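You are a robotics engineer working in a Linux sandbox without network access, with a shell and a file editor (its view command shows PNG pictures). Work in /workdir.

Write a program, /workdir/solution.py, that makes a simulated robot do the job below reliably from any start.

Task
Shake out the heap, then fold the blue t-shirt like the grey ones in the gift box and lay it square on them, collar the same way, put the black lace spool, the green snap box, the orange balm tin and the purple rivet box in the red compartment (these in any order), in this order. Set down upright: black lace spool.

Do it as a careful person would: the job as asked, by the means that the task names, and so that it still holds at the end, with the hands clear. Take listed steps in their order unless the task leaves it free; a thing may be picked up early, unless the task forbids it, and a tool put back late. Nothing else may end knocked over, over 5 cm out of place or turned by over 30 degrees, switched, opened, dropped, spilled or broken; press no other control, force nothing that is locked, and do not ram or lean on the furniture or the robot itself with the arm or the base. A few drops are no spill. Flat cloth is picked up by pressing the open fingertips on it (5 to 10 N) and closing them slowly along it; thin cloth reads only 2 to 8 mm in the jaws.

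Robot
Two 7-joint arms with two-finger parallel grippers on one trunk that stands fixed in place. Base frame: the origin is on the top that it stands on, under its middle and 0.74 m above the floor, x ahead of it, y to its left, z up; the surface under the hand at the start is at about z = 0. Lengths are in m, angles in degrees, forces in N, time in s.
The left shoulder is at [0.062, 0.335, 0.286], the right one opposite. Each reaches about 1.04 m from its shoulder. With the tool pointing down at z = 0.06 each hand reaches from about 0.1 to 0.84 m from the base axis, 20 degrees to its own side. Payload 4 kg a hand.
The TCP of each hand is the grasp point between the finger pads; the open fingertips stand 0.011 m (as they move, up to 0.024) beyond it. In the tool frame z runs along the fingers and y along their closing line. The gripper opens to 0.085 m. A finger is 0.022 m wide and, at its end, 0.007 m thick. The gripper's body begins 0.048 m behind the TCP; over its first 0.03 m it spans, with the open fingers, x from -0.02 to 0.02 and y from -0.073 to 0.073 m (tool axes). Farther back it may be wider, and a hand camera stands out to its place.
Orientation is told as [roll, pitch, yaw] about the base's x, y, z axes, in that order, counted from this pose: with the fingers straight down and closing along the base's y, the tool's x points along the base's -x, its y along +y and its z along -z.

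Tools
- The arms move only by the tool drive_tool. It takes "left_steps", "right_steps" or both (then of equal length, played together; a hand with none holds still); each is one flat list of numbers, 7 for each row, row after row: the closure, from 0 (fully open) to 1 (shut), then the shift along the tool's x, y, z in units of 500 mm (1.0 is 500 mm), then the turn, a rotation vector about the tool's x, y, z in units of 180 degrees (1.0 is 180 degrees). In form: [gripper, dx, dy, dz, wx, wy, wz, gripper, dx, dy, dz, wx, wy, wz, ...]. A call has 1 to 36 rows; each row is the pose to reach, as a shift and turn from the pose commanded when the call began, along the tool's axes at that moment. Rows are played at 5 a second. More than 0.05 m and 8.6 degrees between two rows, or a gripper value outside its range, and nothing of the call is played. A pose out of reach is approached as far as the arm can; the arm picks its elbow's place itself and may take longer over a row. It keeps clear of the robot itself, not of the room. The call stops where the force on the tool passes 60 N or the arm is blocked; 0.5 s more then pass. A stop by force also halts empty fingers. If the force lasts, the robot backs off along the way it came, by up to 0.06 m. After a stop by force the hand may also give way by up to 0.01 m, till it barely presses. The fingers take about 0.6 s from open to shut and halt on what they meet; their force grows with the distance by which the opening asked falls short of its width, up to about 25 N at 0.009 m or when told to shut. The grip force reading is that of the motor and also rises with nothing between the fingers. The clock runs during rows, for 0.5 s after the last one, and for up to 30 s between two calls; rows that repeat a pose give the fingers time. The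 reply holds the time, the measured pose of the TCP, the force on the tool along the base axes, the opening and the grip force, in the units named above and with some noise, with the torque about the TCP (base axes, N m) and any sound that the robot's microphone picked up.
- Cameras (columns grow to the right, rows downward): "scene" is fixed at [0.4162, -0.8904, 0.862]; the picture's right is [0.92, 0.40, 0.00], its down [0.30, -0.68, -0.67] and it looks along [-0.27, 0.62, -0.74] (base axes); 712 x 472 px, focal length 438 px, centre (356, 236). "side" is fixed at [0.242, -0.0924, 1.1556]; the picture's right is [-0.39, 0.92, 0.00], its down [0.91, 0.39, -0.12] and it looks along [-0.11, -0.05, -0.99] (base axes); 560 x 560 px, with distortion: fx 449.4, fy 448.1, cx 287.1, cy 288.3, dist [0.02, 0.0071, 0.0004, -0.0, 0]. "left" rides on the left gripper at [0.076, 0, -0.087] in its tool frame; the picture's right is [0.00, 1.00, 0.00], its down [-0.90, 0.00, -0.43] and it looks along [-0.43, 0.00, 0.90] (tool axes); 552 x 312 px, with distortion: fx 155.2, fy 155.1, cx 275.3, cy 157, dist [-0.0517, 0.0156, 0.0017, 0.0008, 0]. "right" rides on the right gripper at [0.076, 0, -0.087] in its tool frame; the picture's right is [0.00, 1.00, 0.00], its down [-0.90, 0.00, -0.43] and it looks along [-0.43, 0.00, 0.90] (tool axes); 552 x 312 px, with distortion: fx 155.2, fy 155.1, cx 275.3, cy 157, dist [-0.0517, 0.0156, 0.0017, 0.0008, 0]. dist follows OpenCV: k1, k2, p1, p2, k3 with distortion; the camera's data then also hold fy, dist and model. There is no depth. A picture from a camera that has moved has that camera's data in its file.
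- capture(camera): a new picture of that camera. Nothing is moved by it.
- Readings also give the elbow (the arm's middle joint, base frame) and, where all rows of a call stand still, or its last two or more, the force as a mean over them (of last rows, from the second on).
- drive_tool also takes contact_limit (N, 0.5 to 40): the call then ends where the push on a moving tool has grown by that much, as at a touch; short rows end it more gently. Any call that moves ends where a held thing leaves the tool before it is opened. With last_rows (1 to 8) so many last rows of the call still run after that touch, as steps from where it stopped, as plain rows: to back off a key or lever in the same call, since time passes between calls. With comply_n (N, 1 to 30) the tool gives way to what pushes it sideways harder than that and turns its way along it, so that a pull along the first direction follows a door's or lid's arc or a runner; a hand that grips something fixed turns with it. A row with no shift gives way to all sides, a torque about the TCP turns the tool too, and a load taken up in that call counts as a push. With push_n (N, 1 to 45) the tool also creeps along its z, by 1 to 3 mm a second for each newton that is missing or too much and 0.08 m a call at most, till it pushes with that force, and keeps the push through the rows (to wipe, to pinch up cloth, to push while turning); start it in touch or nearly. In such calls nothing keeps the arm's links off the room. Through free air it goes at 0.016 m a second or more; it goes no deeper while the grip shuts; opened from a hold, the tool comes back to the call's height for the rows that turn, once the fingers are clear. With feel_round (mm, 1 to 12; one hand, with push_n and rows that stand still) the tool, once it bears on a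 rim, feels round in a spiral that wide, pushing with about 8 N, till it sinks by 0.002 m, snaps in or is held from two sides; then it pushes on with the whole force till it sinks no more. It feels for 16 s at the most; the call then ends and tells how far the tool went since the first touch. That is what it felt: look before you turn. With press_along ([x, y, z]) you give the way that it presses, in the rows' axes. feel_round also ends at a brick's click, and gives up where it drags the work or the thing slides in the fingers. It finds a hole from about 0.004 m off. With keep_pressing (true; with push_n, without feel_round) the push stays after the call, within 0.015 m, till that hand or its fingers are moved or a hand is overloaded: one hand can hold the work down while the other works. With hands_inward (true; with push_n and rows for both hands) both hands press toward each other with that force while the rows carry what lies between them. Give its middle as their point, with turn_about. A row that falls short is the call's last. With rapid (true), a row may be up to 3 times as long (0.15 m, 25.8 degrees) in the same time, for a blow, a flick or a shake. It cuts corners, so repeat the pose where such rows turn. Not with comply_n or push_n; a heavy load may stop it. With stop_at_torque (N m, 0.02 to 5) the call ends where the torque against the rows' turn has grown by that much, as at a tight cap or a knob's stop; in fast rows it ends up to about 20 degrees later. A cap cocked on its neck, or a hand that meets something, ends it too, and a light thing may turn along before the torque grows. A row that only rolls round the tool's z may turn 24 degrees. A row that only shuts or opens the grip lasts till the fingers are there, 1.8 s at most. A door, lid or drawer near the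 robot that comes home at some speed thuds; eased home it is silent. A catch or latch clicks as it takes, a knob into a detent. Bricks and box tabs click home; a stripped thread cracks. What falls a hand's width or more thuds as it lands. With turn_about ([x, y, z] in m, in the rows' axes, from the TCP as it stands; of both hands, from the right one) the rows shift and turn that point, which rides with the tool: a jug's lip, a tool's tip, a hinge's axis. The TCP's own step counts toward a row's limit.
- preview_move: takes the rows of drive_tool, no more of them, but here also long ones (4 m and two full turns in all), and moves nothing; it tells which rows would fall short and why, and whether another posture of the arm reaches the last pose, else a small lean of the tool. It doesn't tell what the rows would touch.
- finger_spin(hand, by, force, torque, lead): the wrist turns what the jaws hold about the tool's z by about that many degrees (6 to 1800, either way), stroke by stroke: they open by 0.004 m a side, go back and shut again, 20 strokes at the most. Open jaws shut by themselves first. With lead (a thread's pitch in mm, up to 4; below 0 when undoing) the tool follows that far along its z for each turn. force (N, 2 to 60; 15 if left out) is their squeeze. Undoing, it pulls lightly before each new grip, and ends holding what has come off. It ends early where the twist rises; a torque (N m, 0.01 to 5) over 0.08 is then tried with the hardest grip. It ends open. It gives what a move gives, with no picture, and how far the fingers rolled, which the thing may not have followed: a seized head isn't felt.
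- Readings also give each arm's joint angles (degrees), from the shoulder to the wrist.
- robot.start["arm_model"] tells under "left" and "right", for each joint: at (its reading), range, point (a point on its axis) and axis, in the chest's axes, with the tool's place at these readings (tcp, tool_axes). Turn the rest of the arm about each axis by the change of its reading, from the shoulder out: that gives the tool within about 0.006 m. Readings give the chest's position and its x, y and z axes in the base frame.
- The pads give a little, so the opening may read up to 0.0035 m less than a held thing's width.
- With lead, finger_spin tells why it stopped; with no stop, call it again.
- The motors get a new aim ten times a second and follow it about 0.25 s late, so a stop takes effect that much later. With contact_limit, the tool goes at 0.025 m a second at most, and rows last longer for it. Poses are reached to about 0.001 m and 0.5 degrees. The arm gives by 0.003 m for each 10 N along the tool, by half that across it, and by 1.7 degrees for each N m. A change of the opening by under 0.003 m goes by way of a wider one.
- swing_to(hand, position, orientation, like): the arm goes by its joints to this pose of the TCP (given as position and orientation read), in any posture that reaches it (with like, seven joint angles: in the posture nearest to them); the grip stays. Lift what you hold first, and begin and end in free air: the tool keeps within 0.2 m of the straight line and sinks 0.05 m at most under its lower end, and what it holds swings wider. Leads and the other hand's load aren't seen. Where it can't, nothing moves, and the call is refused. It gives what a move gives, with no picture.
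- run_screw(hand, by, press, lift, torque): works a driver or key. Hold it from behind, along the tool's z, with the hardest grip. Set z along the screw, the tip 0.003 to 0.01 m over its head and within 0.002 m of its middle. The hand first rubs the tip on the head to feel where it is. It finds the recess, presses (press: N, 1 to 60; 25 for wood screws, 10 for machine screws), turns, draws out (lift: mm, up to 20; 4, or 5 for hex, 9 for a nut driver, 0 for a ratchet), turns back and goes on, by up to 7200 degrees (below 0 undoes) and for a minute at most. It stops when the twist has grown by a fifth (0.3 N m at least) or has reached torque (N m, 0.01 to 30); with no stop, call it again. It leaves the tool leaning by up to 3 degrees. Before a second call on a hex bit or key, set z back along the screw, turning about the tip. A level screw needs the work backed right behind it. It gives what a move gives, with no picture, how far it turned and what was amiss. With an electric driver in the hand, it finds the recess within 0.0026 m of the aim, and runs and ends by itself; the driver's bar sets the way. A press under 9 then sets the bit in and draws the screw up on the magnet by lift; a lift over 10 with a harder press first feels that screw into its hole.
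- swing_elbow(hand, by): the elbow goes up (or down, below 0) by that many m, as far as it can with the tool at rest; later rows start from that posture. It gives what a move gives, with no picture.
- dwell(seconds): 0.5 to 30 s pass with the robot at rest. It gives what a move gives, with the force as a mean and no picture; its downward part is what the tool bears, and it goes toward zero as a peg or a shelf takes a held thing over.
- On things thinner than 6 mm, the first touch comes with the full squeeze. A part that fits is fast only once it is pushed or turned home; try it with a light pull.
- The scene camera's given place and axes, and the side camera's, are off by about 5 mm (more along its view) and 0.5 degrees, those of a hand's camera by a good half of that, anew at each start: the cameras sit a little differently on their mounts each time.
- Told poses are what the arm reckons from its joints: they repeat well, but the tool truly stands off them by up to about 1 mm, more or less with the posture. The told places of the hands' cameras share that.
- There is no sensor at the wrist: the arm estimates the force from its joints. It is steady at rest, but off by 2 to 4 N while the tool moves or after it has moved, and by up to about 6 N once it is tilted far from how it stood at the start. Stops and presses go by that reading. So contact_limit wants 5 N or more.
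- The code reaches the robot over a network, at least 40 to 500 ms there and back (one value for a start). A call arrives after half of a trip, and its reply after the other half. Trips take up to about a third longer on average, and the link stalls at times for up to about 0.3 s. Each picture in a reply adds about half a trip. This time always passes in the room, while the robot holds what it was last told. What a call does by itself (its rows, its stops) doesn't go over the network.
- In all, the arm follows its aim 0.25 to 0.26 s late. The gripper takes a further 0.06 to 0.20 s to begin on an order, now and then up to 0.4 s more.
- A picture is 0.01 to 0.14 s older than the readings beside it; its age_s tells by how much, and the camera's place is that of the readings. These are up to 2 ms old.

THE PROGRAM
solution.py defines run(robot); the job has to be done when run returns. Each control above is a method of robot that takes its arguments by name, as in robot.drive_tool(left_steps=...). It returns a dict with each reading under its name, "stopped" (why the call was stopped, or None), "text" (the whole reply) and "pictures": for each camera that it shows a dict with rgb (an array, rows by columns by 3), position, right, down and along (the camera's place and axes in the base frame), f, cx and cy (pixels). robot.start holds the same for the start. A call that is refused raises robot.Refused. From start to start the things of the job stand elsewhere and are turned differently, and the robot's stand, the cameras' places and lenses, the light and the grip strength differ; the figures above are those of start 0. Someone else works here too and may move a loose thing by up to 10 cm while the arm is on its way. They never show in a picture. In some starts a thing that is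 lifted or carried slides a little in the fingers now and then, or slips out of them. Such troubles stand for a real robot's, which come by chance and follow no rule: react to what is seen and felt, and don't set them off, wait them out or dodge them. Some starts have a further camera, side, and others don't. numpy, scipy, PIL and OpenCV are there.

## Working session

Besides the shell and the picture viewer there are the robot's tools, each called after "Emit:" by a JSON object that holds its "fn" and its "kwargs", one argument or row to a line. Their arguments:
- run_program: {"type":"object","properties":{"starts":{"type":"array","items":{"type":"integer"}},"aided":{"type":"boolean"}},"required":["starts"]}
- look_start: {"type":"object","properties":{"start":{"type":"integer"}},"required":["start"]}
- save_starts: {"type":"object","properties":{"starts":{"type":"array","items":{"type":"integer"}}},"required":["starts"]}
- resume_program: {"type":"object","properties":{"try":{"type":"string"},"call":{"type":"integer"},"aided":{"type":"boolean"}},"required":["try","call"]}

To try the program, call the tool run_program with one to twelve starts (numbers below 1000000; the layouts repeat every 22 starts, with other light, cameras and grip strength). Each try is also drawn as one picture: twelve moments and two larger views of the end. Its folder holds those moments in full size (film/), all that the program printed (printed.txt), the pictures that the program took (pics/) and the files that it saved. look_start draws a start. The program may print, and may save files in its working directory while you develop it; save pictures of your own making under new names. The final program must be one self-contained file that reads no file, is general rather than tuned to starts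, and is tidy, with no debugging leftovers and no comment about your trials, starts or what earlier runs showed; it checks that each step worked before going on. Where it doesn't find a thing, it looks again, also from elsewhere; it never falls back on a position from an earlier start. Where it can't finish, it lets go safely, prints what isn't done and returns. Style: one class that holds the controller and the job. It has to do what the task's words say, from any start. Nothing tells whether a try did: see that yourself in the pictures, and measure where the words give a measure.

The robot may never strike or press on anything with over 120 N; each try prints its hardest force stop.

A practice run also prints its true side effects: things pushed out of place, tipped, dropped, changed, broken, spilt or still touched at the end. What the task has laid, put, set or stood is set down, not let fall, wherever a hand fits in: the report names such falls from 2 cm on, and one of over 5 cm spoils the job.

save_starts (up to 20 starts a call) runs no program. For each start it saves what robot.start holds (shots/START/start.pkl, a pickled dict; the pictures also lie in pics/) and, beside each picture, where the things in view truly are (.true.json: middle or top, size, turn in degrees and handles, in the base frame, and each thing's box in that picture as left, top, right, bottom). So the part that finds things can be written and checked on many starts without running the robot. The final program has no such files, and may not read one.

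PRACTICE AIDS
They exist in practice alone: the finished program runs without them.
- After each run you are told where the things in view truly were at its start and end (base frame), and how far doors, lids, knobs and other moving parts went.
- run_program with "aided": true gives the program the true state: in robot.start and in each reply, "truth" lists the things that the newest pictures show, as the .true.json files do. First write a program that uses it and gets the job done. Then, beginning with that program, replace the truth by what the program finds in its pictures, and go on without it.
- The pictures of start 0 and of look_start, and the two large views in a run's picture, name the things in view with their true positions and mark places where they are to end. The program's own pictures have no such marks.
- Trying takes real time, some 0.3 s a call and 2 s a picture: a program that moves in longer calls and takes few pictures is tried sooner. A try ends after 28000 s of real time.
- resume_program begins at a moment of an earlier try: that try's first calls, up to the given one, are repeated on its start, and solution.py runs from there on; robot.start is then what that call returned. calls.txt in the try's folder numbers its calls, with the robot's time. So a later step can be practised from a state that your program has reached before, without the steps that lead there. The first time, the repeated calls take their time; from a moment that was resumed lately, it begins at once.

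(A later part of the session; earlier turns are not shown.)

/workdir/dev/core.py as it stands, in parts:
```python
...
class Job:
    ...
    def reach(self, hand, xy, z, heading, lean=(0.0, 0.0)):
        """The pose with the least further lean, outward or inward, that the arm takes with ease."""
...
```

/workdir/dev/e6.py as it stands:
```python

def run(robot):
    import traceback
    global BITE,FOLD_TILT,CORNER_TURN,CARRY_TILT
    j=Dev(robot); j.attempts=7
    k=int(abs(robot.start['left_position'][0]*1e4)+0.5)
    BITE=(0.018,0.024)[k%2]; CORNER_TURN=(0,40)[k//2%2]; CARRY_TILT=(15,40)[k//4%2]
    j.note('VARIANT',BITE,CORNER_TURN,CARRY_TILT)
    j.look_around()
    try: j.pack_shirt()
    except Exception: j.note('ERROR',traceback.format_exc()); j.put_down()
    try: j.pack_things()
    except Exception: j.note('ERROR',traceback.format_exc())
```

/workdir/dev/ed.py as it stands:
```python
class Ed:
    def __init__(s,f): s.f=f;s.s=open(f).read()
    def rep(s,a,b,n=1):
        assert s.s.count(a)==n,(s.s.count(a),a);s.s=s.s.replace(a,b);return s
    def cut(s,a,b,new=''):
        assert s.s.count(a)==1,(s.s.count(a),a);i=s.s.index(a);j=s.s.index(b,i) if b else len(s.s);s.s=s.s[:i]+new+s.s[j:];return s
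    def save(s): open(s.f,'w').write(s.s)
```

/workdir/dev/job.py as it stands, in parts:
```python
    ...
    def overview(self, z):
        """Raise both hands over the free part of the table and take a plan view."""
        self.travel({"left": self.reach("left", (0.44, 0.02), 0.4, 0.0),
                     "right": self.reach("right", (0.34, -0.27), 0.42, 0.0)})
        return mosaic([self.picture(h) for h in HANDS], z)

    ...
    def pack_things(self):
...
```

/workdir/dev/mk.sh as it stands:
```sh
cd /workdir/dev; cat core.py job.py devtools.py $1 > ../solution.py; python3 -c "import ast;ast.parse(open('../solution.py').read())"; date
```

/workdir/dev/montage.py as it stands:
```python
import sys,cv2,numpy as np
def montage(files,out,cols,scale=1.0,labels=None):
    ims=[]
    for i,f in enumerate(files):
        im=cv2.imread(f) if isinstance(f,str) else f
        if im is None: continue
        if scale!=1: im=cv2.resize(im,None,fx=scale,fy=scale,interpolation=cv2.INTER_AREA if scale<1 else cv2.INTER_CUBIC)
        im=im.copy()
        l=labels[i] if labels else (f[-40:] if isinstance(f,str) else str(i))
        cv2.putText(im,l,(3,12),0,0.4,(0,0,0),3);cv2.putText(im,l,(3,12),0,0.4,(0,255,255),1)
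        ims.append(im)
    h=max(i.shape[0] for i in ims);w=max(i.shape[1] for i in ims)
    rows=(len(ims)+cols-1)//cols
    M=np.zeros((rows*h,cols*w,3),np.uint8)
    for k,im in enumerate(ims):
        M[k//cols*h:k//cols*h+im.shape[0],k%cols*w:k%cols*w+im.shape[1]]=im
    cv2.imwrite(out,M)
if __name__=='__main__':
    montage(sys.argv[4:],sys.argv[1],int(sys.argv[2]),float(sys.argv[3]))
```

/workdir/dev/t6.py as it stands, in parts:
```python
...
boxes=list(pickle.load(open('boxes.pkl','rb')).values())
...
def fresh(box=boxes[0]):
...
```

View /workdir/dev/m1.png

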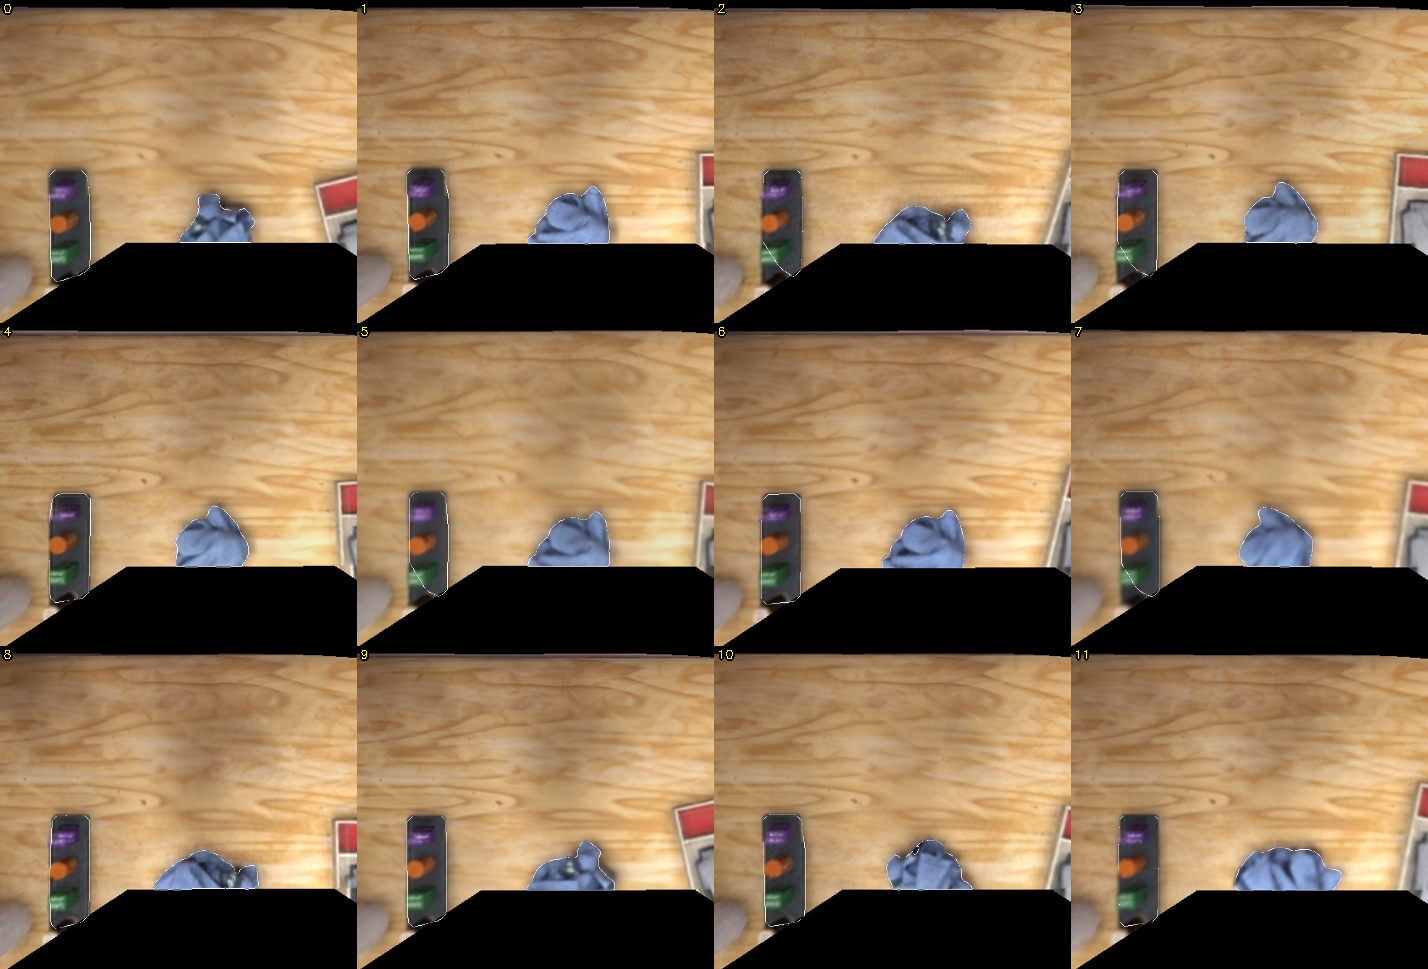

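```bash
cd /workdir/dev; python3 - <<'E'
from ed import Ed
e=Ed('job.py')
e.rep('''"right": self.reach("right", (0.34, -0.27), 0.42, 0.0)})''','''"right": self.reach("right", (0.34, -0.27), 0.42, 0.0)}, grip=0.0)''').save()
E
cat >> t6.py <<'E'
if 'i' in what:
  for box,spool in zip(boxes[::int(sys.argv[2])],([0.055,0.185,0,0],[0.45,-0.1,30,90],[0.4,-0.3,170,90],[0.35,0.05,-100,90],[0.45,-0.2,0,180],[0.3,-0.58,80,90],[0.2,0.1,10,90])):
    j=fresh(box);f.w=0.038;print(np.round(box,2),spool)
    true={n:np.array([x,0.185,0,0.]) for n,x in zip(S.THINGS,(0.271,0.199,0.127,0.055))};true[S.SPOOL]=np.array(spool,float)
    S.find_thing=lambda pic,n,fl:true[n].copy()
    j.find_box=lambda:None;j.picture=lambda h:None
    oc=j.carry
    def carry(n,tip):
        a=j.aim['right'].round(2).tolist();oc(n,tip);true[n]=j.stands[n].copy();print('   carry',n[:6],tip,a,true[n].round(2))
    j.carry=carry;j.note=lambda *a:None;t=f.r['time']
    try: j.pack_things()
    except Exception: traceback.print_exc()
    print('  time',f.r['time']-t)
E
sh mk.sh e6.py; python3 t6.py i 3 2>&1 | cut -c1-200
```

```text
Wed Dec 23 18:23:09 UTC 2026
[ 0.27 -0.53 14.  ] [0.055, 0.185, 0, 0]
   carry purple 0 [0.27, 0.18, 0.04, 0.0, 0.0, 0.0] [ 0.29 -0.62 14.    0.  ]
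   carry orange 0 [0.2, 0.18, 0.04, 0.0, 0.0, 0.0] [ 0.28 -0.56 14.    0.  ]
   carry green  0 [0.13, 0.18, 0.04, 0.0, -10.0, -0.0] [ 0.27 -0.51 14.    0.  ]
   carry black  0 [0.06, 0.18, 0.04, 0.0, -20.0, -0.0] [ 0.25 -0.45 14.    0.  ]
  time 90.80000000000001
[ 0.3  -0.55 -4.  ] [0.45, -0.1, 30, 90]
   carry purple 0 [0.27, 0.18, 0.04, 0.0, 0.0, 0.0] [ 0.3  -0.64 -4.    0.  ]
   carry orange 0 [0.2, 0.18, 0.04, 0.0, 0.0, 0.0] [ 0.3  -0.58 -4.    0.  ]
   carry green  0 [0.13, 0.18, 0.04, 0.0, -10.0, -0.0] [ 0.31 -0.52 -4.    0.  ]
   carry black  0 [0.45, -0.1, 0.03, 30.0, 0.0, 0.0] [  0.45  -0.2  -90.    90.  ]
   carry black  90 [0.45, -0.21, 0.03, 90.0, 0.0, 50.0] [   0.31   -0.47 -184.      0.  ]
  time 112.39999999999984
[  0.31  -0.61 -14.  ] [0.4, -0.3, 170, 90]
   carry purple 0 [0.27, 0.18, 0.04, 0.0, 0.0, 0.0] [  0.29  -0.69 -14.     0.  ]
   carry orange 0 [0.2, 0.18, 0.04, 0.0, 0.0, 0.0] [  0.3   -0.64 -14.     0.  ]
   carry green  0 [0.13, 0.18, 0.04, 0.0, -10.0, -0.0] [  0.32  -0.58 -14.     0.  ]
   carry black  0 [0.4, -0.3, 0.03, -10.0, 0.0, -0.0] [ 0.45 -0.2  90.   90.  ]
   carry black  90 [0.45, -0.19, 0.03, -90.0, -0.0, -50.0] [  0.33  -0.53 166.     0.  ]
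  time 111.19999999999968
[ 0.31 -0.54 12.  ] [0.35, 0.05, -100, 90]
   carry purple 0 [0.27, 0.18, 0.04, 0.0, 0.0, 0.0] [ 0.33 -0.62 12.    0.  ]
   carry orange 0 [0.2, 0.18, 0.04, 0.0, 0.0, 0.0] [ 0.32 -0.57 12.    0.  ]
   carry green  0 [0.13, 0.18, 0.04, 0.0, -10.0, -0.0] [ 0.3  -0.51 12.    0.  ]
   carry black  90 [0.35, 0.04, 0.03, 80.0, 8.68, 49.24] [   0.29   -0.46 -168.      0.  ]
  time 94.39999999999975
[ 0.32 -0.54 12.  ] [0.45, -0.2, 0, 180]
   carry purple 0 [0.27, 0.18, 0.04, 0.0, 0.0, 0.0] [ 0.34 -0.62 12.    0.  ]
   carry orange 0 [0.2, 0.18, 0.04, 0.0, 0.0, 0.0] [ 0.32 -0.56 12.    0.  ]
   carry green  0 [0.13, 0.18, 0.04, 0.0, -10.0, -0.0] [ 0.31 -0.51 12.    0.  ]
   carry black  90 [0.45, -0.19, 0.03, -90.0, 0.0, -50.0] [ 0.45 -0.2   0.   90.  ]
   carry black  0 [0.45, -0.2, 0.03, 0.0, 0.0, 0.0] [  0.45  -0.2  -90.    90.  ]
   carry black  90 [0.45, -0.21, 0.03, 90.0, 0.0, 50.0] [   0.3    -0.45 -168.      0.  ]
  time 128.19999999999993
[ 0.32 -0.61 -6.  ] [0.3, -0.58, 80, 90]
   carry purple 0 [0.27, 0.18, 0.04, 0.0, 0.0, 0.0] [ 0.31 -0.69 -6.    0.  ]
   carry orange 0 [0.2, 0.18, 0.04, 0.0, 0.0, 0.0] [ 0.32 -0.64 -6.    0.  ]
   carry green  0 [0.13, 0.18, 0.04, 0.0, -10.0, -0.0] [ 0.32 -0.58 -6.    0.  ]
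   carry black  0 [0.3, -0.58, 0.04, -10.0, 0.0, -0.0] [ 0.45 -0.2  90.   90.  ]
   carry black  90 [0.45, -0.19, 0.03, -90.0, -0.0, -50.0] [  0.33  -0.53 174.     0.  ]
  time 107.40000000000077
[ 0.28 -0.54  5.  ] [0.2, 0.1, 10, 90]
   carry purple 0 [0.27, 0.18, 0.04, 0.0, 0.0, 0.0] [ 0.28 -0.62  5.    0.  ]
   carry orange 0 [0.2, 0.18, 0.04, 0.0, 0.0, 0.0] [ 0.28 -0.57  5.    0.  ]
   carry green  0 [0.13, 0.18, 0.04, 0.0, -10.0, -0.0] [ 0.27 -0.51  5.    0.  ]
   carry black  0 [0.2, 0.1, 0.03, 10.0, 0.0, 0.0] [  0.45  -0.2  -90.    90.  ]
   carry black  90 [0.45, -0.21, 0.03, 90.0, 0.0, 50.0] [   0.27   -0.46 -175.      0.  ]
  time 112.00000000000102
```

```bash
cd /workdir/dev; sed -i 's/j.attempts=7/j.attempts=8/' e6.py; sh mk.sh e6.py
```

```text
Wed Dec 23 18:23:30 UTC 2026
```

Emit:
{"fn": "run_program", "kwargs": {
  "starts": [1,2,8,9,10,11,13,15,16,19,20,21],
  "aided": true
}}

```text
start 1: the program ran to its end; ended at 491 s after 235 calls; force stops 0; side effects: none; picture: runs/008_start1/film.png
truly, at the start (base frame, m): blue t-shirt middle [0.154, -0.157, 0.03], its own corners (two of the hem, then the upper outer ends) [[0.233, -0.145, 0.002], [0.152, -0.127, 0.005], [0.13, -0.074, 0.001], [0.24, -0.216, 0.001]], the middle of its top edge [0.054, -0.174, 0.009], 17% lying open; black lace spool middle [0.055, 0.185, 0.029], turned -90.0 degrees; red compartment top [0.318, -0.587, 0.004], turned -89.0 degrees; green snap box middle [0.127, 0.185, 0.022], turned -90.0 degrees; orange balm tin middle [0.199, 0.185, 0.021], turned -90.0 degrees; purple rivet box middle [0.271, 0.185, 0.022], turned -90.0 degrees
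truly, at the end (base frame, m): blue t-shirt middle [0.318, -0.529, 0.034], its own corners (two of the hem, then the upper outer ends) [[0.337, -0.38, 0.002], [0.288, -0.512, 0.001], [0.318, -0.572, 0.003], [0.344, -0.476, 0.018]], the middle of its top edge [0.306, -0.461, 0.002], 15% lying open; black lace spool middle [0.055, 0.185, 0.029], turned -90.0 degrees; red compartment top [0.238, -0.588, 0.004], turned -87.0 degrees; green snap box middle [0.344, -0.622, 0.02], turned 166.0 degrees; orange balm tin middle [0.241, -0.618, 0.021], turned -102.0 degrees; purple rivet box middle [0.246, -0.675, 0.022], turned -88.0 degrees; cream gift box middle [0.094, -0.595, 0.015], turned -87.0 degrees; folded grey t-shirt middle [0.056, -0.596, 0.035], turned -87.0 degrees; folded grey t-shirt middle [0.062, -0.593, 0.014], turned -87.0 degrees

start 2: the program ran to its end; ended at 451 s after 204 calls; force stops 0; side effects: none; picture: runs/008_start2/film.png
truly, at the start (base frame, m): blue t-shirt middle [0.142, -0.157, 0.03], its own corners (two of the hem, then the upper outer ends) [[0.086, -0.1, 0.002], [0.118, -0.176, 0.005], [0.088, -0.225, 0.001], [0.139, -0.052, 0.001]], the middle of its top edge [0.214, -0.228, 0.009], 18% lying open; black lace spool middle [0.055, 0.185, 0.029], turned -90.0 degrees; red compartment top [0.294, -0.616, 0.004], turned -108.0 degrees; green snap box middle [0.127, 0.185, 0.022], turned -90.0 degrees; orange balm tin middle [0.199, 0.185, 0.021], turned -90.0 degrees; purple rivet box middle [0.271, 0.185, 0.022], turned -90.0 degrees
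truly, at the end (base frame, m): blue t-shirt middle [0.44, -0.249, 0.013], its own corners (two of the hem, then the upper outer ends) [[0.374, -0.37, 0.013], [0.529, -0.347, 0.01], [0.528, -0.266, 0.01], [0.429, -0.303, 0.006]], the middle of its top edge [0.435, -0.371, 0.002], 29% lying open; black lace spool middle [0.055, 0.185, 0.029], turned -90.0 degrees; red compartment top [0.294, -0.617, 0.004], turned -108.0 degrees; green snap box middle [0.127, 0.185, 0.022], turned -90.0 degrees; orange balm tin middle [0.452, -0.612, 0.017], turned -96.0 degrees; purple rivet box middle [0.272, -0.7, 0.022], turned -108.0 degrees; cream gift box middle [0.156, -0.573, 0.015], turned -108.0 degrees; folded grey t-shirt middle [0.12, -0.56, 0.035], turned -107.0 degrees; folded grey t-shirt middle [0.121, -0.563, 0.014], turned -108.0 degrees

start 8: the program ran to its end; ended at 597 s after 292 calls; force stops 0; side effects: none; picture: runs/008_start8/film.png
truly, at the start (base frame, m): blue t-shirt middle [0.15, -0.154, 0.03], its own corners (two of the hem, then the upper outer ends) [[0.198, -0.089, 0.002], [0.127, -0.133, 0.005], [0.075, -0.111, 0.001], [0.253, -0.135, 0.001]], the middle of its top edge [0.091, -0.236, 0.009], 18% lying open; black lace spool middle [0.055, 0.185, 0.029], turned -90.0 degrees; red compartment top [0.283, -0.575, 0.004], turned -96.0 degrees; green snap box middle [0.127, 0.185, 0.022], turned -90.0 degrees; orange balm tin middle [0.199, 0.185, 0.021], turned -90.0 degrees; purple rivet box middle [0.271, 0.185, 0.022], turned -90.0 degrees
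truly, at the end (base frame, m): blue t-shirt middle [0.12, -0.551, 0.056], its own corners (two of the hem, then the upper outer ends) [[0.215, -0.466, 0.056], [0.227, -0.664, 0.042], [0.173, -0.635, 0.052], [0.163, -0.538, 0.057]], the middle of its top edge [0.229, -0.557, 0.028], 30% lying open; black lace spool middle [0.055, 0.185, 0.029], turned -90.0 degrees; red compartment top [0.283, -0.575, 0.004], turned -96.0 degrees; green snap box middle [0.127, 0.185, 0.022], turned -90.0 degrees; orange balm tin middle [0.448, -0.2, 0.017], turned -112.0 degrees; purple rivet box middle [0.273, -0.653, 0.022], turned -96.0 degrees

start 9: the program ran to its end; ended at 654 s after 265 calls; force stops 0; side effects: none; picture: runs/008_start9/film.png
truly, at the start (base frame, m): blue t-shirt middle [0.142, -0.157, 0.03], its own corners (two of the hem, then the upper outer ends) [[0.089, -0.097, 0.002], [0.117, -0.175, 0.005], [0.085, -0.222, 0.001], [0.145, -0.052, 0.001]], the middle of its top edge [0.211, -0.231, 0.009], 18% lying open; black lace spool middle [0.055, 0.185, 0.029], turned -90.0 degrees; red compartment top [0.31, -0.542, 0.004], turned -78.0 degrees; green snap box middle [0.127, 0.185, 0.022], turned -90.0 degrees; orange balm tin middle [0.199, 0.185, 0.021], turned -90.0 degrees; purple rivet box middle [0.271, 0.185, 0.022], turned -90.0 degrees
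truly, at the end (base frame, m): blue t-shirt middle [0.148, -0.58, 0.056], its own corners (two of the hem, then the upper outer ends) [[0.24, -0.439, 0.019], [0.261, -0.651, 0.052], [0.184, -0.645, 0.069], [0.215, -0.536, 0.05]], the middle of its top edge [0.261, -0.557, 0.035], 32% lying open; black lace spool middle [0.294, -0.459, 0.029], turned -79.0 degrees; red compartment top [0.311, -0.542, 0.004], turned -78.0 degrees; green snap box middle [0.306, -0.514, 0.022], turned -78.0 degrees; orange balm tin middle [0.313, -0.572, 0.021], turned -78.0 degrees; purple rivet box middle [0.327, -0.626, 0.022], turned -79.0 degrees; cream gift box middle [0.169, -0.571, 0.015], turned -78.0 degrees; folded grey t-shirt middle [0.132, -0.578, 0.035], turned -78.0 degrees; folded grey t-shirt middle [0.136, -0.571, 0.014], turned -79.0 degrees

start 10: the program ran to its end; ended at 477 s after 199 calls; force stops 0; side effects: none; picture: runs/008_start10/film.png
truly, at the start (base frame, m): blue t-shirt middle [0.152, -0.155, 0.03], its own corners (two of the hem, then the upper outer ends) [[0.221, -0.113, 0.002], [0.139, -0.127, 0.005], [0.098, -0.087, 0.001], [0.255, -0.176, 0.001]], the middle of its top edge [0.067, -0.209, 0.009], 18% lying open; black lace spool middle [0.055, 0.185, 0.029], turned -90.0 degrees; red compartment top [0.312, -0.549, 0.004], turned -76.0 degrees; green snap box middle [0.127, 0.185, 0.022], turned -90.0 degrees; orange balm tin middle [0.199, 0.185, 0.021], turned -90.0 degrees; purple rivet box middle [0.271, 0.185, 0.022], turned -90.0 degrees; gift tray middle [0.163, 0.185, 0.007], turned -90.0 degrees
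truly, at the end (base frame, m): blue t-shirt middle [0.434, -0.255, 0.013], its own corners (two of the hem, then the upper outer ends) [[0.371, -0.393, 0.002], [0.487, -0.385, 0.004], [0.508, -0.28, 0.009], [0.406, -0.292, 0.01]], the middle of its top edge [0.433, -0.37, 0.002], 28% lying open; black lace spool middle [0.292, -0.466, 0.029], turned -76.0 degrees; red compartment top [0.312, -0.549, 0.004], turned -76.0 degrees; green snap box middle [0.304, -0.523, 0.022], turned -76.0 degrees; orange balm tin middle [0.322, -0.577, 0.021], turned -76.0 degrees; purple rivet box middle [0.333, -0.631, 0.022], turned -76.0 degrees; gift tray middle [0.163, 0.185, 0.007], turned -90.0 degrees

start 11: the program ran to its end; ended at 648 s after 250 calls; force stops 0; side effects: none; picture: runs/008_start11/film.png
truly, at the start (base frame, m): blue t-shirt middle [0.143, -0.156, 0.03], its own corners (two of the hem, then the upper outer ends) [[0.101, -0.087, 0.002], [0.115, -0.169, 0.005], [0.075, -0.209, 0.001], [0.165, -0.053, 0.001]], the middle of its top edge [0.197, -0.241, 0.009], 17% lying open; black lace spool middle [0.055, 0.185, 0.029], turned -90.0 degrees; red compartment top [0.27, -0.574, 0.004], turned -89.0 degrees; green snap box middle [0.127, 0.185, 0.022], turned -90.0 degrees; orange balm tin middle [0.199, 0.185, 0.021], turned -90.0 degrees; purple rivet box middle [0.271, 0.185, 0.022], turned -90.0 degrees; gift tray middle [0.163, 0.185, 0.007], turned -90.0 degrees
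truly, at the end (base frame, m): blue t-shirt middle [0.431, -0.144, 0.006], its own corners (two of the hem, then the upper outer ends) [[0.294, 0.099, 0.009], [0.558, 0.099, 0.002], [0.565, -0.252, 0.001], [0.241, -0.273, 0.001]], the middle of its top edge [0.449, -0.349, 0.008], 83% lying open; black lace spool middle [0.055, 0.185, 0.029], turned -90.0 degrees; red compartment top [0.27, -0.574, 0.004], turned -89.0 degrees; green snap box middle [0.127, 0.185, 0.022], turned -90.0 degrees; orange balm tin middle [0.462, -0.437, 0.019], turned -2.0 degrees; purple rivet box middle [0.27, -0.655, 0.022], turned -89.0 degrees; gift tray middle [0.163, 0.185, 0.007], turned -90.0 degrees

start 13: the program ran to its end; ended at 540 s after 256 calls; force stops 0; side effects: none; picture: runs/008_start13/film.png
truly, at the start (base frame, m): blue t-shirt middle [0.153, -0.164, 0.03], its own corners (two of the hem, then the upper outer ends) [[0.2, -0.229, 0.002], [0.18, -0.149, 0.005], [0.217, -0.106, 0.001], [0.139, -0.268, 0.001]], the middle of its top edge [0.093, -0.083, 0.009], 17% lying open; black lace spool middle [0.055, 0.185, 0.029], turned -90.0 degrees; red compartment top [0.303, -0.572, 0.004], turned -95.0 degrees; green snap box middle [0.127, 0.185, 0.022], turned -90.0 degrees; orange balm tin middle [0.199, 0.185, 0.021], turned -90.0 degrees; purple rivet box middle [0.271, 0.185, 0.022], turned -90.0 degrees
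truly, at the end (base frame, m): blue t-shirt middle [0.129, -0.555, 0.057], its own corners (two of the hem, then the upper outer ends) [[0.248, -0.486, 0.052], [0.23, -0.644, 0.053], [0.135, -0.603, 0.059], [0.19, -0.498, 0.058]], the middle of its top edge [0.248, -0.573, 0.033], 30% lying open; black lace spool middle [0.311, -0.488, 0.029], turned -107.0 degrees; red compartment top [0.304, -0.572, 0.004], turned -95.0 degrees; green snap box middle [0.306, -0.547, 0.022], turned -96.0 degrees; orange balm tin middle [0.302, -0.605, 0.021], turned -96.0 degrees; purple rivet box middle [0.3, -0.661, 0.022], turned -95.0 degrees; cream gift box middle [0.159, -0.559, 0.015], turned -95.0 degrees; folded grey t-shirt middle [0.12, -0.554, 0.035], turned -95.0 degrees; folded grey t-shirt middle [0.123, -0.558, 0.014], turned -96.0 degrees

start 15: the program ran to its end; ended at 540 s after 197 calls; force stops 0; side effects: none; picture: runs/008_start15/film.png
truly, at the start (base frame, m): blue t-shirt middle [0.154, -0.157, 0.03], its own corners (two of the hem, then the upper outer ends) [[0.232, -0.14, 0.002], [0.15, -0.126, 0.005], [0.125, -0.075, 0.001], [0.244, -0.21, 0.001]], the middle of its top edge [0.055, -0.18, 0.009], 17% lying open; black lace spool middle [0.055, 0.185, 0.029], turned -90.0 degrees; red compartment top [0.32, -0.61, 0.004], turned -96.0 degrees; green snap box middle [0.127, 0.185, 0.022], turned -90.0 degrees; orange balm tin middle [0.199, 0.185, 0.021], turned -90.0 degrees; purple rivet box middle [0.271, 0.185, 0.022], turned -90.0 degrees
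truly, at the end (base frame, m): blue t-shirt middle [0.16, -0.594, 0.056], its own corners (two of the hem, then the upper outer ends) [[0.285, -0.476, 0.034], [0.253, -0.703, 0.043], [0.179, -0.674, 0.064], [0.214, -0.555, 0.051]], the middle of its top edge [0.27, -0.589, 0.03], 29% lying open; black lace spool middle [0.055, 0.185, 0.029], turned -90.0 degrees; red compartment top [0.32, -0.61, 0.004], turned -96.0 degrees; green snap box middle [0.322, -0.58, 0.022], turned -96.0 degrees; orange balm tin middle [0.316, -0.639, 0.021], turned -96.0 degrees; purple rivet box middle [0.302, -0.694, 0.022], turned -96.0 degrees; gift tray middle [0.163, 0.185, 0.007], turned -90.0 degrees

start 16: the program ran to its end; ended at 407 s after 177 calls; force stops 0; side effects: none; picture: runs/008_start16/film.png
truly, at the start (base frame, m): blue t-shirt middle [0.155, -0.158, 0.03], its own corners (two of the hem, then the upper outer ends) [[0.235, -0.165, 0.002], [0.16, -0.128, 0.005], [0.151, -0.072, 0.001], [0.225, -0.236, 0.001]], the middle of its top edge [0.054, -0.152, 0.009], 17% lying open; black lace spool middle [0.055, 0.185, 0.029], turned -90.0 degrees; red compartment top [0.311, -0.576, 0.004], turned -84.0 degrees; green snap box middle [0.127, 0.185, 0.022], turned -90.0 degrees; orange balm tin middle [0.199, 0.185, 0.021], turned -90.0 degrees; purple rivet box middle [0.271, 0.185, 0.022], turned -90.0 degrees; gift tray middle [0.163, 0.185, 0.007], turned -90.0 degrees
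truly, at the end (base frame, m): blue t-shirt middle [0.227, -0.572, 0.049], its own corners (two of the hem, then the upper outer ends) [[0.278, -0.444, 0.007], [0.301, -0.671, 0.027], [0.26, -0.622, 0.048], [0.286, -0.492, 0.01]], the middle of its top edge [0.353, -0.568, 0.034], 36% lying open; black lace spool middle [0.055, 0.185, 0.029], turned -90.0 degrees; red compartment top [0.312, -0.575, 0.004], turned -84.0 degrees; green snap box middle [0.127, 0.185, 0.022], turned -90.0 degrees; orange balm tin middle [0.199, 0.185, 0.021], turned -90.0 degrees; purple rivet box middle [0.271, 0.185, 0.022], turned -90.0 degrees; gift tray middle [0.163, 0.185, 0.007], turned -90.0 degrees

start 19: the program ran to its end; ended at 523 s after 202 calls; force stops 0; side effects: none; picture: runs/008_start19/film.png
truly, at the start (base frame, m): blue t-shirt middle [0.148, -0.167, 0.03], its own corners (two of the hem, then the upper outer ends) [[0.128, -0.244, 0.002], [0.177, -0.178, 0.005], [0.234, -0.179, 0.001], [0.059, -0.222, 0.001]], the middle of its top edge [0.173, -0.069, 0.009], 18% lying open; black lace spool middle [0.055, 0.185, 0.029], turned -90.0 degrees; red compartment top [0.268, -0.56, 0.004], turned -91.0 degrees; green snap box middle [0.127, 0.185, 0.022], turned -90.0 degrees; orange balm tin middle [0.199, 0.185, 0.021], turned -90.0 degrees; purple rivet box middle [0.271, 0.185, 0.022], turned -90.0 degrees
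truly, at the end (base frame, m): blue t-shirt middle [0.231, -0.554, 0.045], its own corners (two of the hem, then the upper outer ends) [[0.327, -0.475, 0.037], [0.298, -0.625, 0.006], [0.279, -0.569, 0.012], [0.274, -0.527, 0.009]], the middle of its top edge [0.342, -0.553, 0.007], 26% lying open; black lace spool middle [0.055, 0.185, 0.029], turned -90.0 degrees; red compartment top [0.282, -0.558, 0.004], turned -91.0 degrees; green snap box middle [0.127, 0.185, 0.022], turned -90.0 degrees; orange balm tin middle [0.199, 0.185, 0.021], turned -90.0 degrees; purple rivet box middle [0.271, 0.185, 0.022], turned -90.0 degrees; gift tray middle [0.163, 0.185, 0.007], turned -90.0 degrees

start 20: the program ran to its end; ended at 807 s after 323 calls; force stops 0; side effects: none; picture: runs/008_start20/film.png
truly, at the start (base frame, m): blue t-shirt middle [0.143, -0.164, 0.03], its own corners (two of the hem, then the upper outer ends) [[0.068, -0.192, 0.002], [0.15, -0.194, 0.005], [0.183, -0.241, 0.001], [0.046, -0.124, 0.001]], the middle of its top edge [0.237, -0.127, 0.009], 18% lying open; black lace spool middle [0.055, 0.185, 0.029], turned -90.0 degrees; red compartment top [0.311, -0.604, 0.004], turned -104.0 degrees; green snap box middle [0.127, 0.185, 0.022], turned -90.0 degrees; orange balm tin middle [0.199, 0.185, 0.021], turned -90.0 degrees; purple rivet box middle [0.271, 0.185, 0.022], turned -90.0 degrees
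truly, at the end (base frame, m): blue t-shirt middle [0.419, -0.247, 0.012], its own corners (two of the hem, then the upper outer ends) [[0.36, -0.366, 0.008], [0.473, -0.366, 0.01], [0.486, -0.272, 0.013], [0.404, -0.291, 0.012]], the middle of its top edge [0.423, -0.367, 0.002], 30% lying open; black lace spool middle [0.055, 0.185, 0.029], turned -90.0 degrees; red compartment top [0.311, -0.608, 0.004], turned -104.0 degrees; green snap box middle [0.451, -0.201, 0.028], turned -104.0 degrees; orange balm tin middle [0.308, -0.638, 0.021], turned -96.0 degrees; purple rivet box middle [0.291, -0.695, 0.022], turned -104.0 degrees

start 21: the program ran to its end; ended at 658 s after 236 calls; force stops 0; side effects: none; picture: runs/008_start21/film.png
truly, at the start (base frame, m): blue t-shirt middle [0.143, -0.165, 0.03], its own corners (two of the hem, then the upper outer ends) [[0.071, -0.199, 0.002], [0.153, -0.193, 0.005], [0.189, -0.238, 0.001], [0.043, -0.133, 0.001]], the middle of its top edge [0.234, -0.12, 0.009], 18% lying open; black lace spool middle [0.055, 0.185, 0.029], turned -90.0 degrees; red compartment top [0.282, -0.582, 0.004], turned -86.0 degrees; green snap box middle [0.127, 0.185, 0.022], turned -90.0 degrees; orange balm tin middle [0.199, 0.185, 0.021], turned -90.0 degrees; purple rivet box middle [0.271, 0.185, 0.022], turned -90.0 degrees; gift tray middle [0.163, 0.185, 0.007], turned -90.0 degrees
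truly, at the end (base frame, m): blue t-shirt middle [0.13, -0.598, 0.056], its own corners (two of the hem, then the upper outer ends) [[0.202, -0.491, 0.052], [0.216, -0.715, 0.038], [0.226, -0.669, 0.044], [0.197, -0.578, 0.057]], the middle of its top edge [0.252, -0.566, 0.029], 31% lying open; black lace spool middle [0.055, 0.185, 0.029], turned -90.0 degrees; red compartment top [0.282, -0.582, 0.004], turned -86.0 degrees; green snap box middle [0.285, -0.551, 0.022], turned -86.0 degrees; orange balm tin middle [0.288, -0.611, 0.021], turned -85.0 degrees; purple rivet box middle [0.292, -0.666, 0.022], turned -85.0 degrees; gift tray middle [0.163, 0.185, 0.007], turned -90.0 degrees
```

```bash
cd /workdir/runs; for s in 1 2 8 9 10 11 13 15 16 19 20 21; do echo "== $s"; grep -E "^(VARIANT|STATE|MIDDLE|FOLDED|PILE|NOT THERE|NO FOLD|REFUSED|.*Error|.*Trouble:)" 008_start$s/log.txt | cut -c1-130; done
```

```text
== 1
VARIANT 0.024 40 15
STATE 1 misfit 0.08 open 0.697 up False missing inf [0.551, -0.144, -146.016, 143.77, 0.082]
STATE 2 misfit 0.06 open 0.951 up False missing 0.011 [0.437, -0.057, 90.98, -10.214, 0.171]
STATE 3 misfit 0.092 open 0.96 up False missing 0.023 [0.436, -0.162, -90.011, 177.679, 1.253]
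MIDDLE [0.438, -0.162, -88.919, 0.0, 1.0] 0.004
FOLDED [0.438, -0.286, -86.919] [0.242, 0.228] 0.011
<run_path>.Trouble: the shirt could not be folded neatly
<run_path>.Trouble: the green snap box could not be put in the compartment
== 2
VARIANT 0.018 0 15
STATE 1 misfit 0.285 open 0.41 up False missing inf [0.605, -0.133, -65.078, 89.944, 0.001]
STATE 2 misfit 0.084 open 0.667 up False missing inf [0.578, -0.164, -223.274, 223.494, 0.078]
STATE 3 misfit 0.077 open 0.961 up False missing 0.011 [0.423, -0.067, 84.842, -7.479, 0.22]
STATE 4 misfit 0.075 open 0.957 up False missing 0.004 [0.436, -0.164, -87.43, 180.637, 1.253]
MIDDLE [0.433, -0.163, -88.368, 0.0, 1.0] 0.002
FOLDED [0.438, -0.254, -88.868] [0.238, 0.231] 0.006
<run_path>.Trouble: the shirt could not be folded neatly
<run_path>.Trouble: the orange balm tin could not be put in the compartment
== 8
VARIANT 0.024 0 40
STATE 1 misfit 0.121 open 0.658 up True missing inf [0.546, -0.136, -142.138, 135.005, 0.081]
STATE 2 misfit 0.146 open 0.837 up True missing 0.041 [0.386, -0.079, 108.055, -17.091, 0.183]
STATE 3 misfit 0.084 open 0.982 up False missing 0.017 [0.429, -0.14, -89.777, 179.296, 1.234]
MIDDLE [0.43, -0.14, -89.542, 0.0, 1.0] 0.004
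FOLDED [0.434, -0.242, -89.542] [0.229, 0.229] 0.006
PILE [-0.269, -0.038] 4.5 [0.04, 0.15] 0.005
PILE [-0.069, 0.002] 3.0 [0.238, 0.22] 0.007
PILE [-0.038, -0.004] -3.5 [0.234, 0.227] 0.008
PILE [-0.026, -0.003] 1.0 [0.238, 0.219] 0.008
PILE [-0.01, -0.001] -1.0 [0.226, 0.214] 0.016
<run_path>.Trouble: the orange balm tin could not be put in the compartment
== 9
VARIANT 0.024 0 40
STATE 1 misfit 0.094 open 0.595 up True missing inf [0.587, -0.079, 498.748, -136.652, 0.039]
STATE 2 misfit 0.109 open 0.939 up True missing 0.024 [0.448, -0.118, -15.375, 180.64, 0.23]
STATE 3 misfit 0.097 open 0.86 up True missing 0.099 [0.431, -0.116, -89.097, 179.766, 0.209]
STATE 4 misfit 0.064 open 0.863 up False missing 0.014 [0.432, -0.053, -265.265, 354.692, 0.144]
STATE 5 misfit 0.069 open 0.993 up False missing 0.01 [0.44, -0.153, -88.411, 182.706, 1.241]
MIDDLE [0.441, -0.151, -87.609, 0.0, 1.0] 0.002
FOLDED [0.45, -0.246, -87.109] [0.235, 0.22] 0.007
PILE [-0.076, -0.002] -4.0 [0.238, 0.246] 0.01
PILE [-0.022, -0.003] 2.5 [0.251, 0.247] 0.009
PILE [-0.016, -0.0] -1.0 [0.246, 0.247] 0.008
PILE [-0.014, -0.001] -0.5 [0.248, 0.247] 0.008
PILE [-0.011, -0.001] 0.0 [0.247, 0.247] 0.008
== 10
VARIANT 0.024 0 15
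STATE 1 misfit 0.05 open 0.71 up False missing inf [0.532, -0.094, -222.295, 221.283, 0.084]
STATE 2 misfit 0.065 open 1.004 up False missing 0.005 [0.434, -0.064, 88.755, -18.376, 0.234]
STATE 3 misfit 0.078 open 0.969 up False missing 0.01 [0.431, -0.16, -88.797, 179.185, 1.245]
MIDDLE [0.431, -0.16, -88.949, 0.0, 1.0] 0.002
FOLDED [0.429, -0.265, -89.949] [0.238, 0.221] 0.008
<run_path>.Trouble: the shirt could not be folded neatly
<run_path>.Trouble: the black lace spool is not to be seen
== 11
VARIANT 0.024 40 15
STATE 1 misfit 0.286 open 0.414 up False missing inf [0.69, -0.182, -42.691, 41.242, -0.009]
STATE 2 misfit 0.227 open 0.444 up False missing inf [0.489, -0.088, 1.417, 136.708, 0.029]
STATE 3 misfit 0.134 open 0.701 up False missing 0.04 [0.363, -0.098, -178.755, 8.102, 0.092]
STATE 4 misfit 0.109 open 0.84 up True missing 0.016 [0.438, -0.16, -90.005, 85.395, 0.155]
STATE 5 misfit 0.155 open 0.894 up False missing 0.001 [0.435, -0.163, -89.667, 176.596, 1.253]
MIDDLE [0.421, -0.148, -94.138, 0.0, 1.0] 0.015
STATE 6 misfit 0.133 open 0.904 up False missing 0.009 [0.417, -0.162, -93.101, 62.279, 1.329]
MIDDLE [0.405, -0.146, -97.745, 0.0, 1.0] 0.016
STATE 7 misfit 0.116 open 0.898 up False missing 0.011 [0.435, -0.156, -89.341, -14.054, 0.182]
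MIDDLE [0.421, -0.132, -93.857, 0.0, 1.0] 0.015
<run_path>.Trouble: the shirt could not be spread flat
<run_path>.Trouble: the orange balm tin is not to be seen
== 13
VARIANT 0.024 0 40
STATE 1 misfit 0.079 open 0.732 up False missing inf [0.535, -0.113, -139.494, 140.503, 0.095]
STATE 2 misfit 0.066 open 0.969 up False missing 0.015 [0.44, -0.059, 92.758, -10.921, 0.175]
STATE 3 misfit 0.099 open 0.992 up False missing 0.013 [0.447, -0.155, -88.964, 176.977, 1.235]
MIDDLE [0.447, -0.157, -88.423, 0.0, 1.0] 0.002
FOLDED [0.452, -0.254, -88.923] [0.237, 0.228] 0.005
PILE [-0.072, 0.001] -2.5 [0.228, 0.238] 0.007
PILE [-0.018, -0.002] 1.0 [0.25, 0.235] 0.008
PILE [-0.012, -0.001] -1.0 [0.25, 0.235] 0.006
PILE [-0.008, -0.001] -1.0 [0.253, 0.235] 0.007
== 15
VARIANT 0.024 40 40
STATE 1 misfit 0.124 open 0.574 up False missing inf [0.592, -0.157, -125.728, 122.844, 0.044]
STATE 2 misfit 0.125 open 0.944 up False missing 0.027 [0.39, -0.131, -167.662, 260.587, 0.234]
STATE 3 misfit 0.077 open 0.918 up True missing 0.007 [0.435, -0.159, -88.758, 263.567, 0.169]
STATE 4 misfit 0.102 open 0.947 up False missing 0.022 [0.464, -0.144, -89.482, 152.808, 1.222]
MIDDLE [0.466, -0.14, -88.974, 0.0, 1.0] 0.003
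FOLDED [0.469, -0.253, -88.974] [0.234, 0.234] 0.017
PILE [-0.005, -0.006] -6.0 [0.199, 0.203] 0.011
<run_path>.Trouble: the black lace spool is not to be seen
== 16
VARIANT 0.018 0 40
STATE 1 misfit 0.099 open 0.718 up False missing inf [0.556, -0.105, -140.692, 140.827, 0.09]
STATE 2 misfit 0.084 open 0.895 up False missing 0.021 [0.439, -0.049, 90.61, -1.233, 0.148]
STATE 3 misfit 0.092 open 0.993 up False missing 0.017 [0.451, -0.153, -87.014, 172.088, 1.224]
MIDDLE [0.454, -0.156, -85.629, 0.0, 1.0] 0.003
FOLDED [0.46, -0.244, -86.129] [0.243, 0.231] 0.011
PILE [-0.079, -0.006] -5.5 [0.255, 0.265] 0.011
PILE [-0.081, -0.005] -5.5 [0.255, 0.266] 0.012
PILE [-0.081, -0.005] -6.0 [0.256, 0.266] 0.012
PILE [-0.081, -0.004] -6.0 [0.256, 0.266] 0.012
PILE [-0.08, -0.002] -7.0 [0.258, 0.266] 0.014
<run_path>.Trouble: the red compartment is not to be seen
== 19
VARIANT 0.024 0 40
STATE 1 misfit 0.059 open 0.754 up True missing inf [0.528, -0.09, -220.995, 220.318, 0.099]
STATE 2 misfit 0.083 open 0.989 up True missing 0.016 [0.424, -0.067, 85.946, 11.534, 0.184]
STATE 3 misfit 0.106 open 0.981 up False missing 0.011 [0.449, -0.155, -87.303, 179.309, 1.226]
MIDDLE [0.456, -0.157, -84.267, 0.0, 1.0] 0.006
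STATE 4 misfit 0.119 open 1.002 up False missing 0.001 [0.437, -0.163, -88.107, 184.589, 1.245]
MIDDLE [0.446, -0.165, -85.481, 0.0, 1.0] 0.007
STATE 5 misfit 0.114 open 1.0 up False missing 0.002 [0.429, -0.161, -90.175, 183.234, 1.256]
MIDDLE [0.43, -0.165, -89.963, 0.0, 1.0] 0.003
FOLDED [0.44, -0.262, -88.963] [0.239, 0.206] 0.009
PILE [-0.015, 0.002] -2.0 [0.313, 0.209] 0.004
PILE [-0.019, 0.001] -2.0 [0.31, 0.209] 0.005
PILE [-0.033, -0.0] -1.5 [0.297, 0.207] 0.004
PILE [-0.042, -0.002] -1.0 [0.288, 0.207] 0.005
PILE [-0.04, -0.002] -1.0 [0.291, 0.207] 0.005
<run_path>.Trouble: the red compartment is not to be seen
== 20
VARIANT 0.018 0 15
STATE 1 misfit 0.107 open 0.588 up True missing inf [0.589, -0.079, -242.815, 244.22, 0.052]
STATE 2 misfit 0.193 open 0.843 up True missing inf [0.477, -0.075, -21.302, 116.026, 0.193]
STATE 3 misfit 0.16 open 0.843 up True missing inf [0.474, -0.079, -20.124, 229.804, 0.174]
STATE 4 misfit 0.161 open 0.505 up False missing inf [0.664, -0.071, 405.315, -49.149, -0.015]
STATE 5 misfit 0.07 open 0.664 up True missing inf [0.556, -0.151, -140.625, 136.204, 0.068]
STATE 6 misfit 0.069 open 0.997 up True missing 0.005 [0.428, -0.068, 96.633, -5.726, 0.201]
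STATE 7 misfit 0.081 open 1.006 up False missing 0.008 [0.423, -0.163, -91.111, 186.204, 1.263]
MIDDLE [0.423, -0.165, -91.252, 0.0, 1.0] 0.002
FOLDED [0.415, -0.259, -90.252] [0.238, 0.233] 0.006
<run_path>.Trouble: the shirt could not be folded neatly
<run_path>.Trouble: the green snap box could not be put in the compartment
== 21
VARIANT 0.024 0 40
STATE 1 misfit 0.097 open 0.58 up False missing 0.027 [0.642, -0.066, 434.3, -75.919, -0.005]
STATE 2 misfit 0.112 open 0.992 up True missing 0.022 [0.464, -0.127, -11.751, 13.988, 0.186]
STATE 3 misfit 0.098 open 0.978 up True missing 0.013 [0.422, -0.159, -90.867, 175.679, 1.271]
STATE 4 misfit 0.101 open 0.961 up False missing 0.016 [0.45, -0.149, -85.552, 170.475, 1.222]
MIDDLE [0.451, -0.15, -84.872, 0.0, 1.0] 0.003
FOLDED [0.467, -0.242, -85.872] [0.234, 0.243] 0.008
PILE [-0.076, -0.007] -1.0 [0.248, 0.241] 0.007
PILE [0.054, -0.058] 2.0 [0.038, 0.115] 0.002
PILE [-0.067, 0.004] 0.0 [0.181, 0.229] 0.011
PILE [-0.034, 0.016] -10.0 [0.233, 0.245] 0.012
PILE [-0.044, -0.022] 20.0 [0.229, 0.215] 0.017
<run_path>.Trouble: the black lace spool is not to be seen
```

```bash
cd /workdir/dev; cat sheet.py; python3 sheet.py 008 'flat|side|half' 8 0.36 0.13 0.72 -0.42 0.15 1 2 8 9 10 13 15 16 19 20 21; python3 -c "
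import cv2;print(cv2.imread('m1.png').shape)"
```

```text
import sys,glob,cv2,re,numpy as np
from montage import montage
# usage: sheet.py run pattern cols scale x0 x1 y0 y1 [starts]
run,pat,cols,scale=sys.argv[1],sys.argv[2],int(sys.argv[3]),float(sys.argv[4]);x0,x1,y0,y1=map(float,sys.argv[5:9])
only=sys.argv[9].split(',') if len(sys.argv)>9 else None
L=[];N=[]
for d in sorted(glob.glob(f'../runs/{run}_*'),key=lambda d:int(re.search(r'start(\d+)',d).group(1))):
    s=re.search(r'start(\d+)',d).group(1)
    if only and s not in only: continue
    for f in sorted(glob.glob(d+'/v*.jpg')):
        if not re.search(pat,f.split('/')[-1]): continue
        im=cv2.imread(f);L.append(im[int((0.72-x1)*1000):int((0.72-x0)*1000),int((0.42-y1)*1000):int((0.42-y0)*1000)]);N.append(s+' '+f.split('/')[-1][1:-4])
montage(L,'m1.png',cols,scale,N);print(len(L))
4
(212, 1640, 3)
```

View /workdir/dev/m1.png

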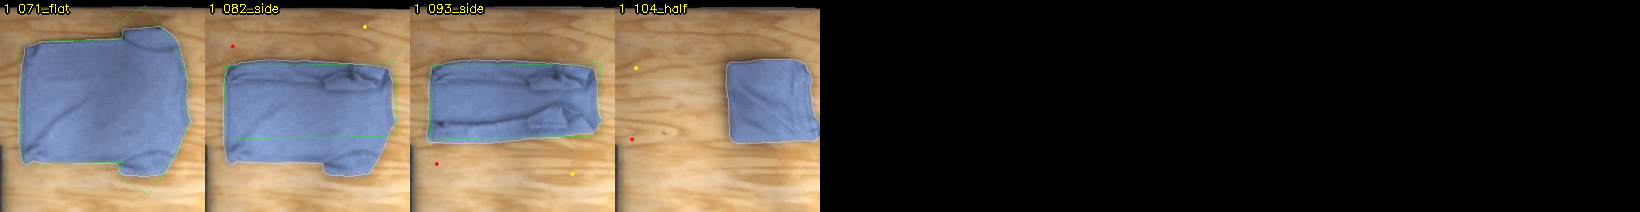

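```bash
cd /workdir/dev; python3 sheet.py 008 'flat|side|half' 8 0.4 0.13 0.72 -0.44 0.15 2,8,9,10,13,15,16,19,20,21; grep -h BOX ../runs/008*/log.txt | cut -c1-150
```

```text
44
BOX [0.32, -0.589, 0.735] [0.064, 0.246] [0.136, -0.59, 0.235] [0.226, 0.202] tray [0.026, 0.146] [0.31, 0.224]
BOX [0.315, -0.549, 14.3] [0.063, 0.246] [0.136, -0.595, 14.3] [0.225, 0.201] tray [0.026, 0.146] [0.308, 0.222]
BOX [0.27, -0.57, 1.71] [0.065, 0.249] [0.088, -0.576, 1.71] [0.227, 0.2] tray [0.034, 0.142] [0.31, 0.22]
BOX [0.307, -0.572, -5.194] [0.064, 0.247] [0.124, -0.555, -5.694] [0.226, 0.202] tray [0.028, 0.15] [0.31, 0.228]
BOX [0.317, -0.608, -5.906] [0.062, 0.239] [0.14, -0.59, -6.406] [0.221, 0.197] tray [0.026, 0.148] [0.306, 0.222]
BOX [0.318, -0.572, 6.009] [0.064, 0.248] [0.134, -0.592, 6.009] [0.227, 0.202] tray [0.024, 0.152] [0.308, 0.23]
BOX [0.265, -0.56, -0.666] [0.065, 0.244] [0.085, -0.557, -0.666] [0.223, 0.198] tray [0.024, 0.15] [0.194, 0.186]
BOX [0.297, -0.618, -17.418] [0.065, 0.247] [0.122, -0.562, -18.418] [0.228, 0.202] tray [0.026, 0.148] [0.308, 0.226]
BOX [0.313, -0.611, -14.036] [0.065, 0.245] [0.136, -0.567, -14.036] [0.227, 0.202] tray [0.208, 0.148] [0.31, 0.224]
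BOX [0.283, -0.578, 4.497] [0.064, 0.244] [0.102, -0.592, 4.497] [0.227, 0.202] tray [0.024, 0.152] [0.304, 0.228]
BOX [0.283, -0.572, -6.009] [0.063, 0.243] [0.102, -0.552, -6.009] [0.224, 0.201] tray [0.054, 0.148] [0.308, 0.228]
BOX [0.312, -0.54, 11.56] [0.064, 0.244] [0.134, -0.576, 11.56] [0.223, 0.199] tray [0.028, 0.15] [0.31, 0.228]
```

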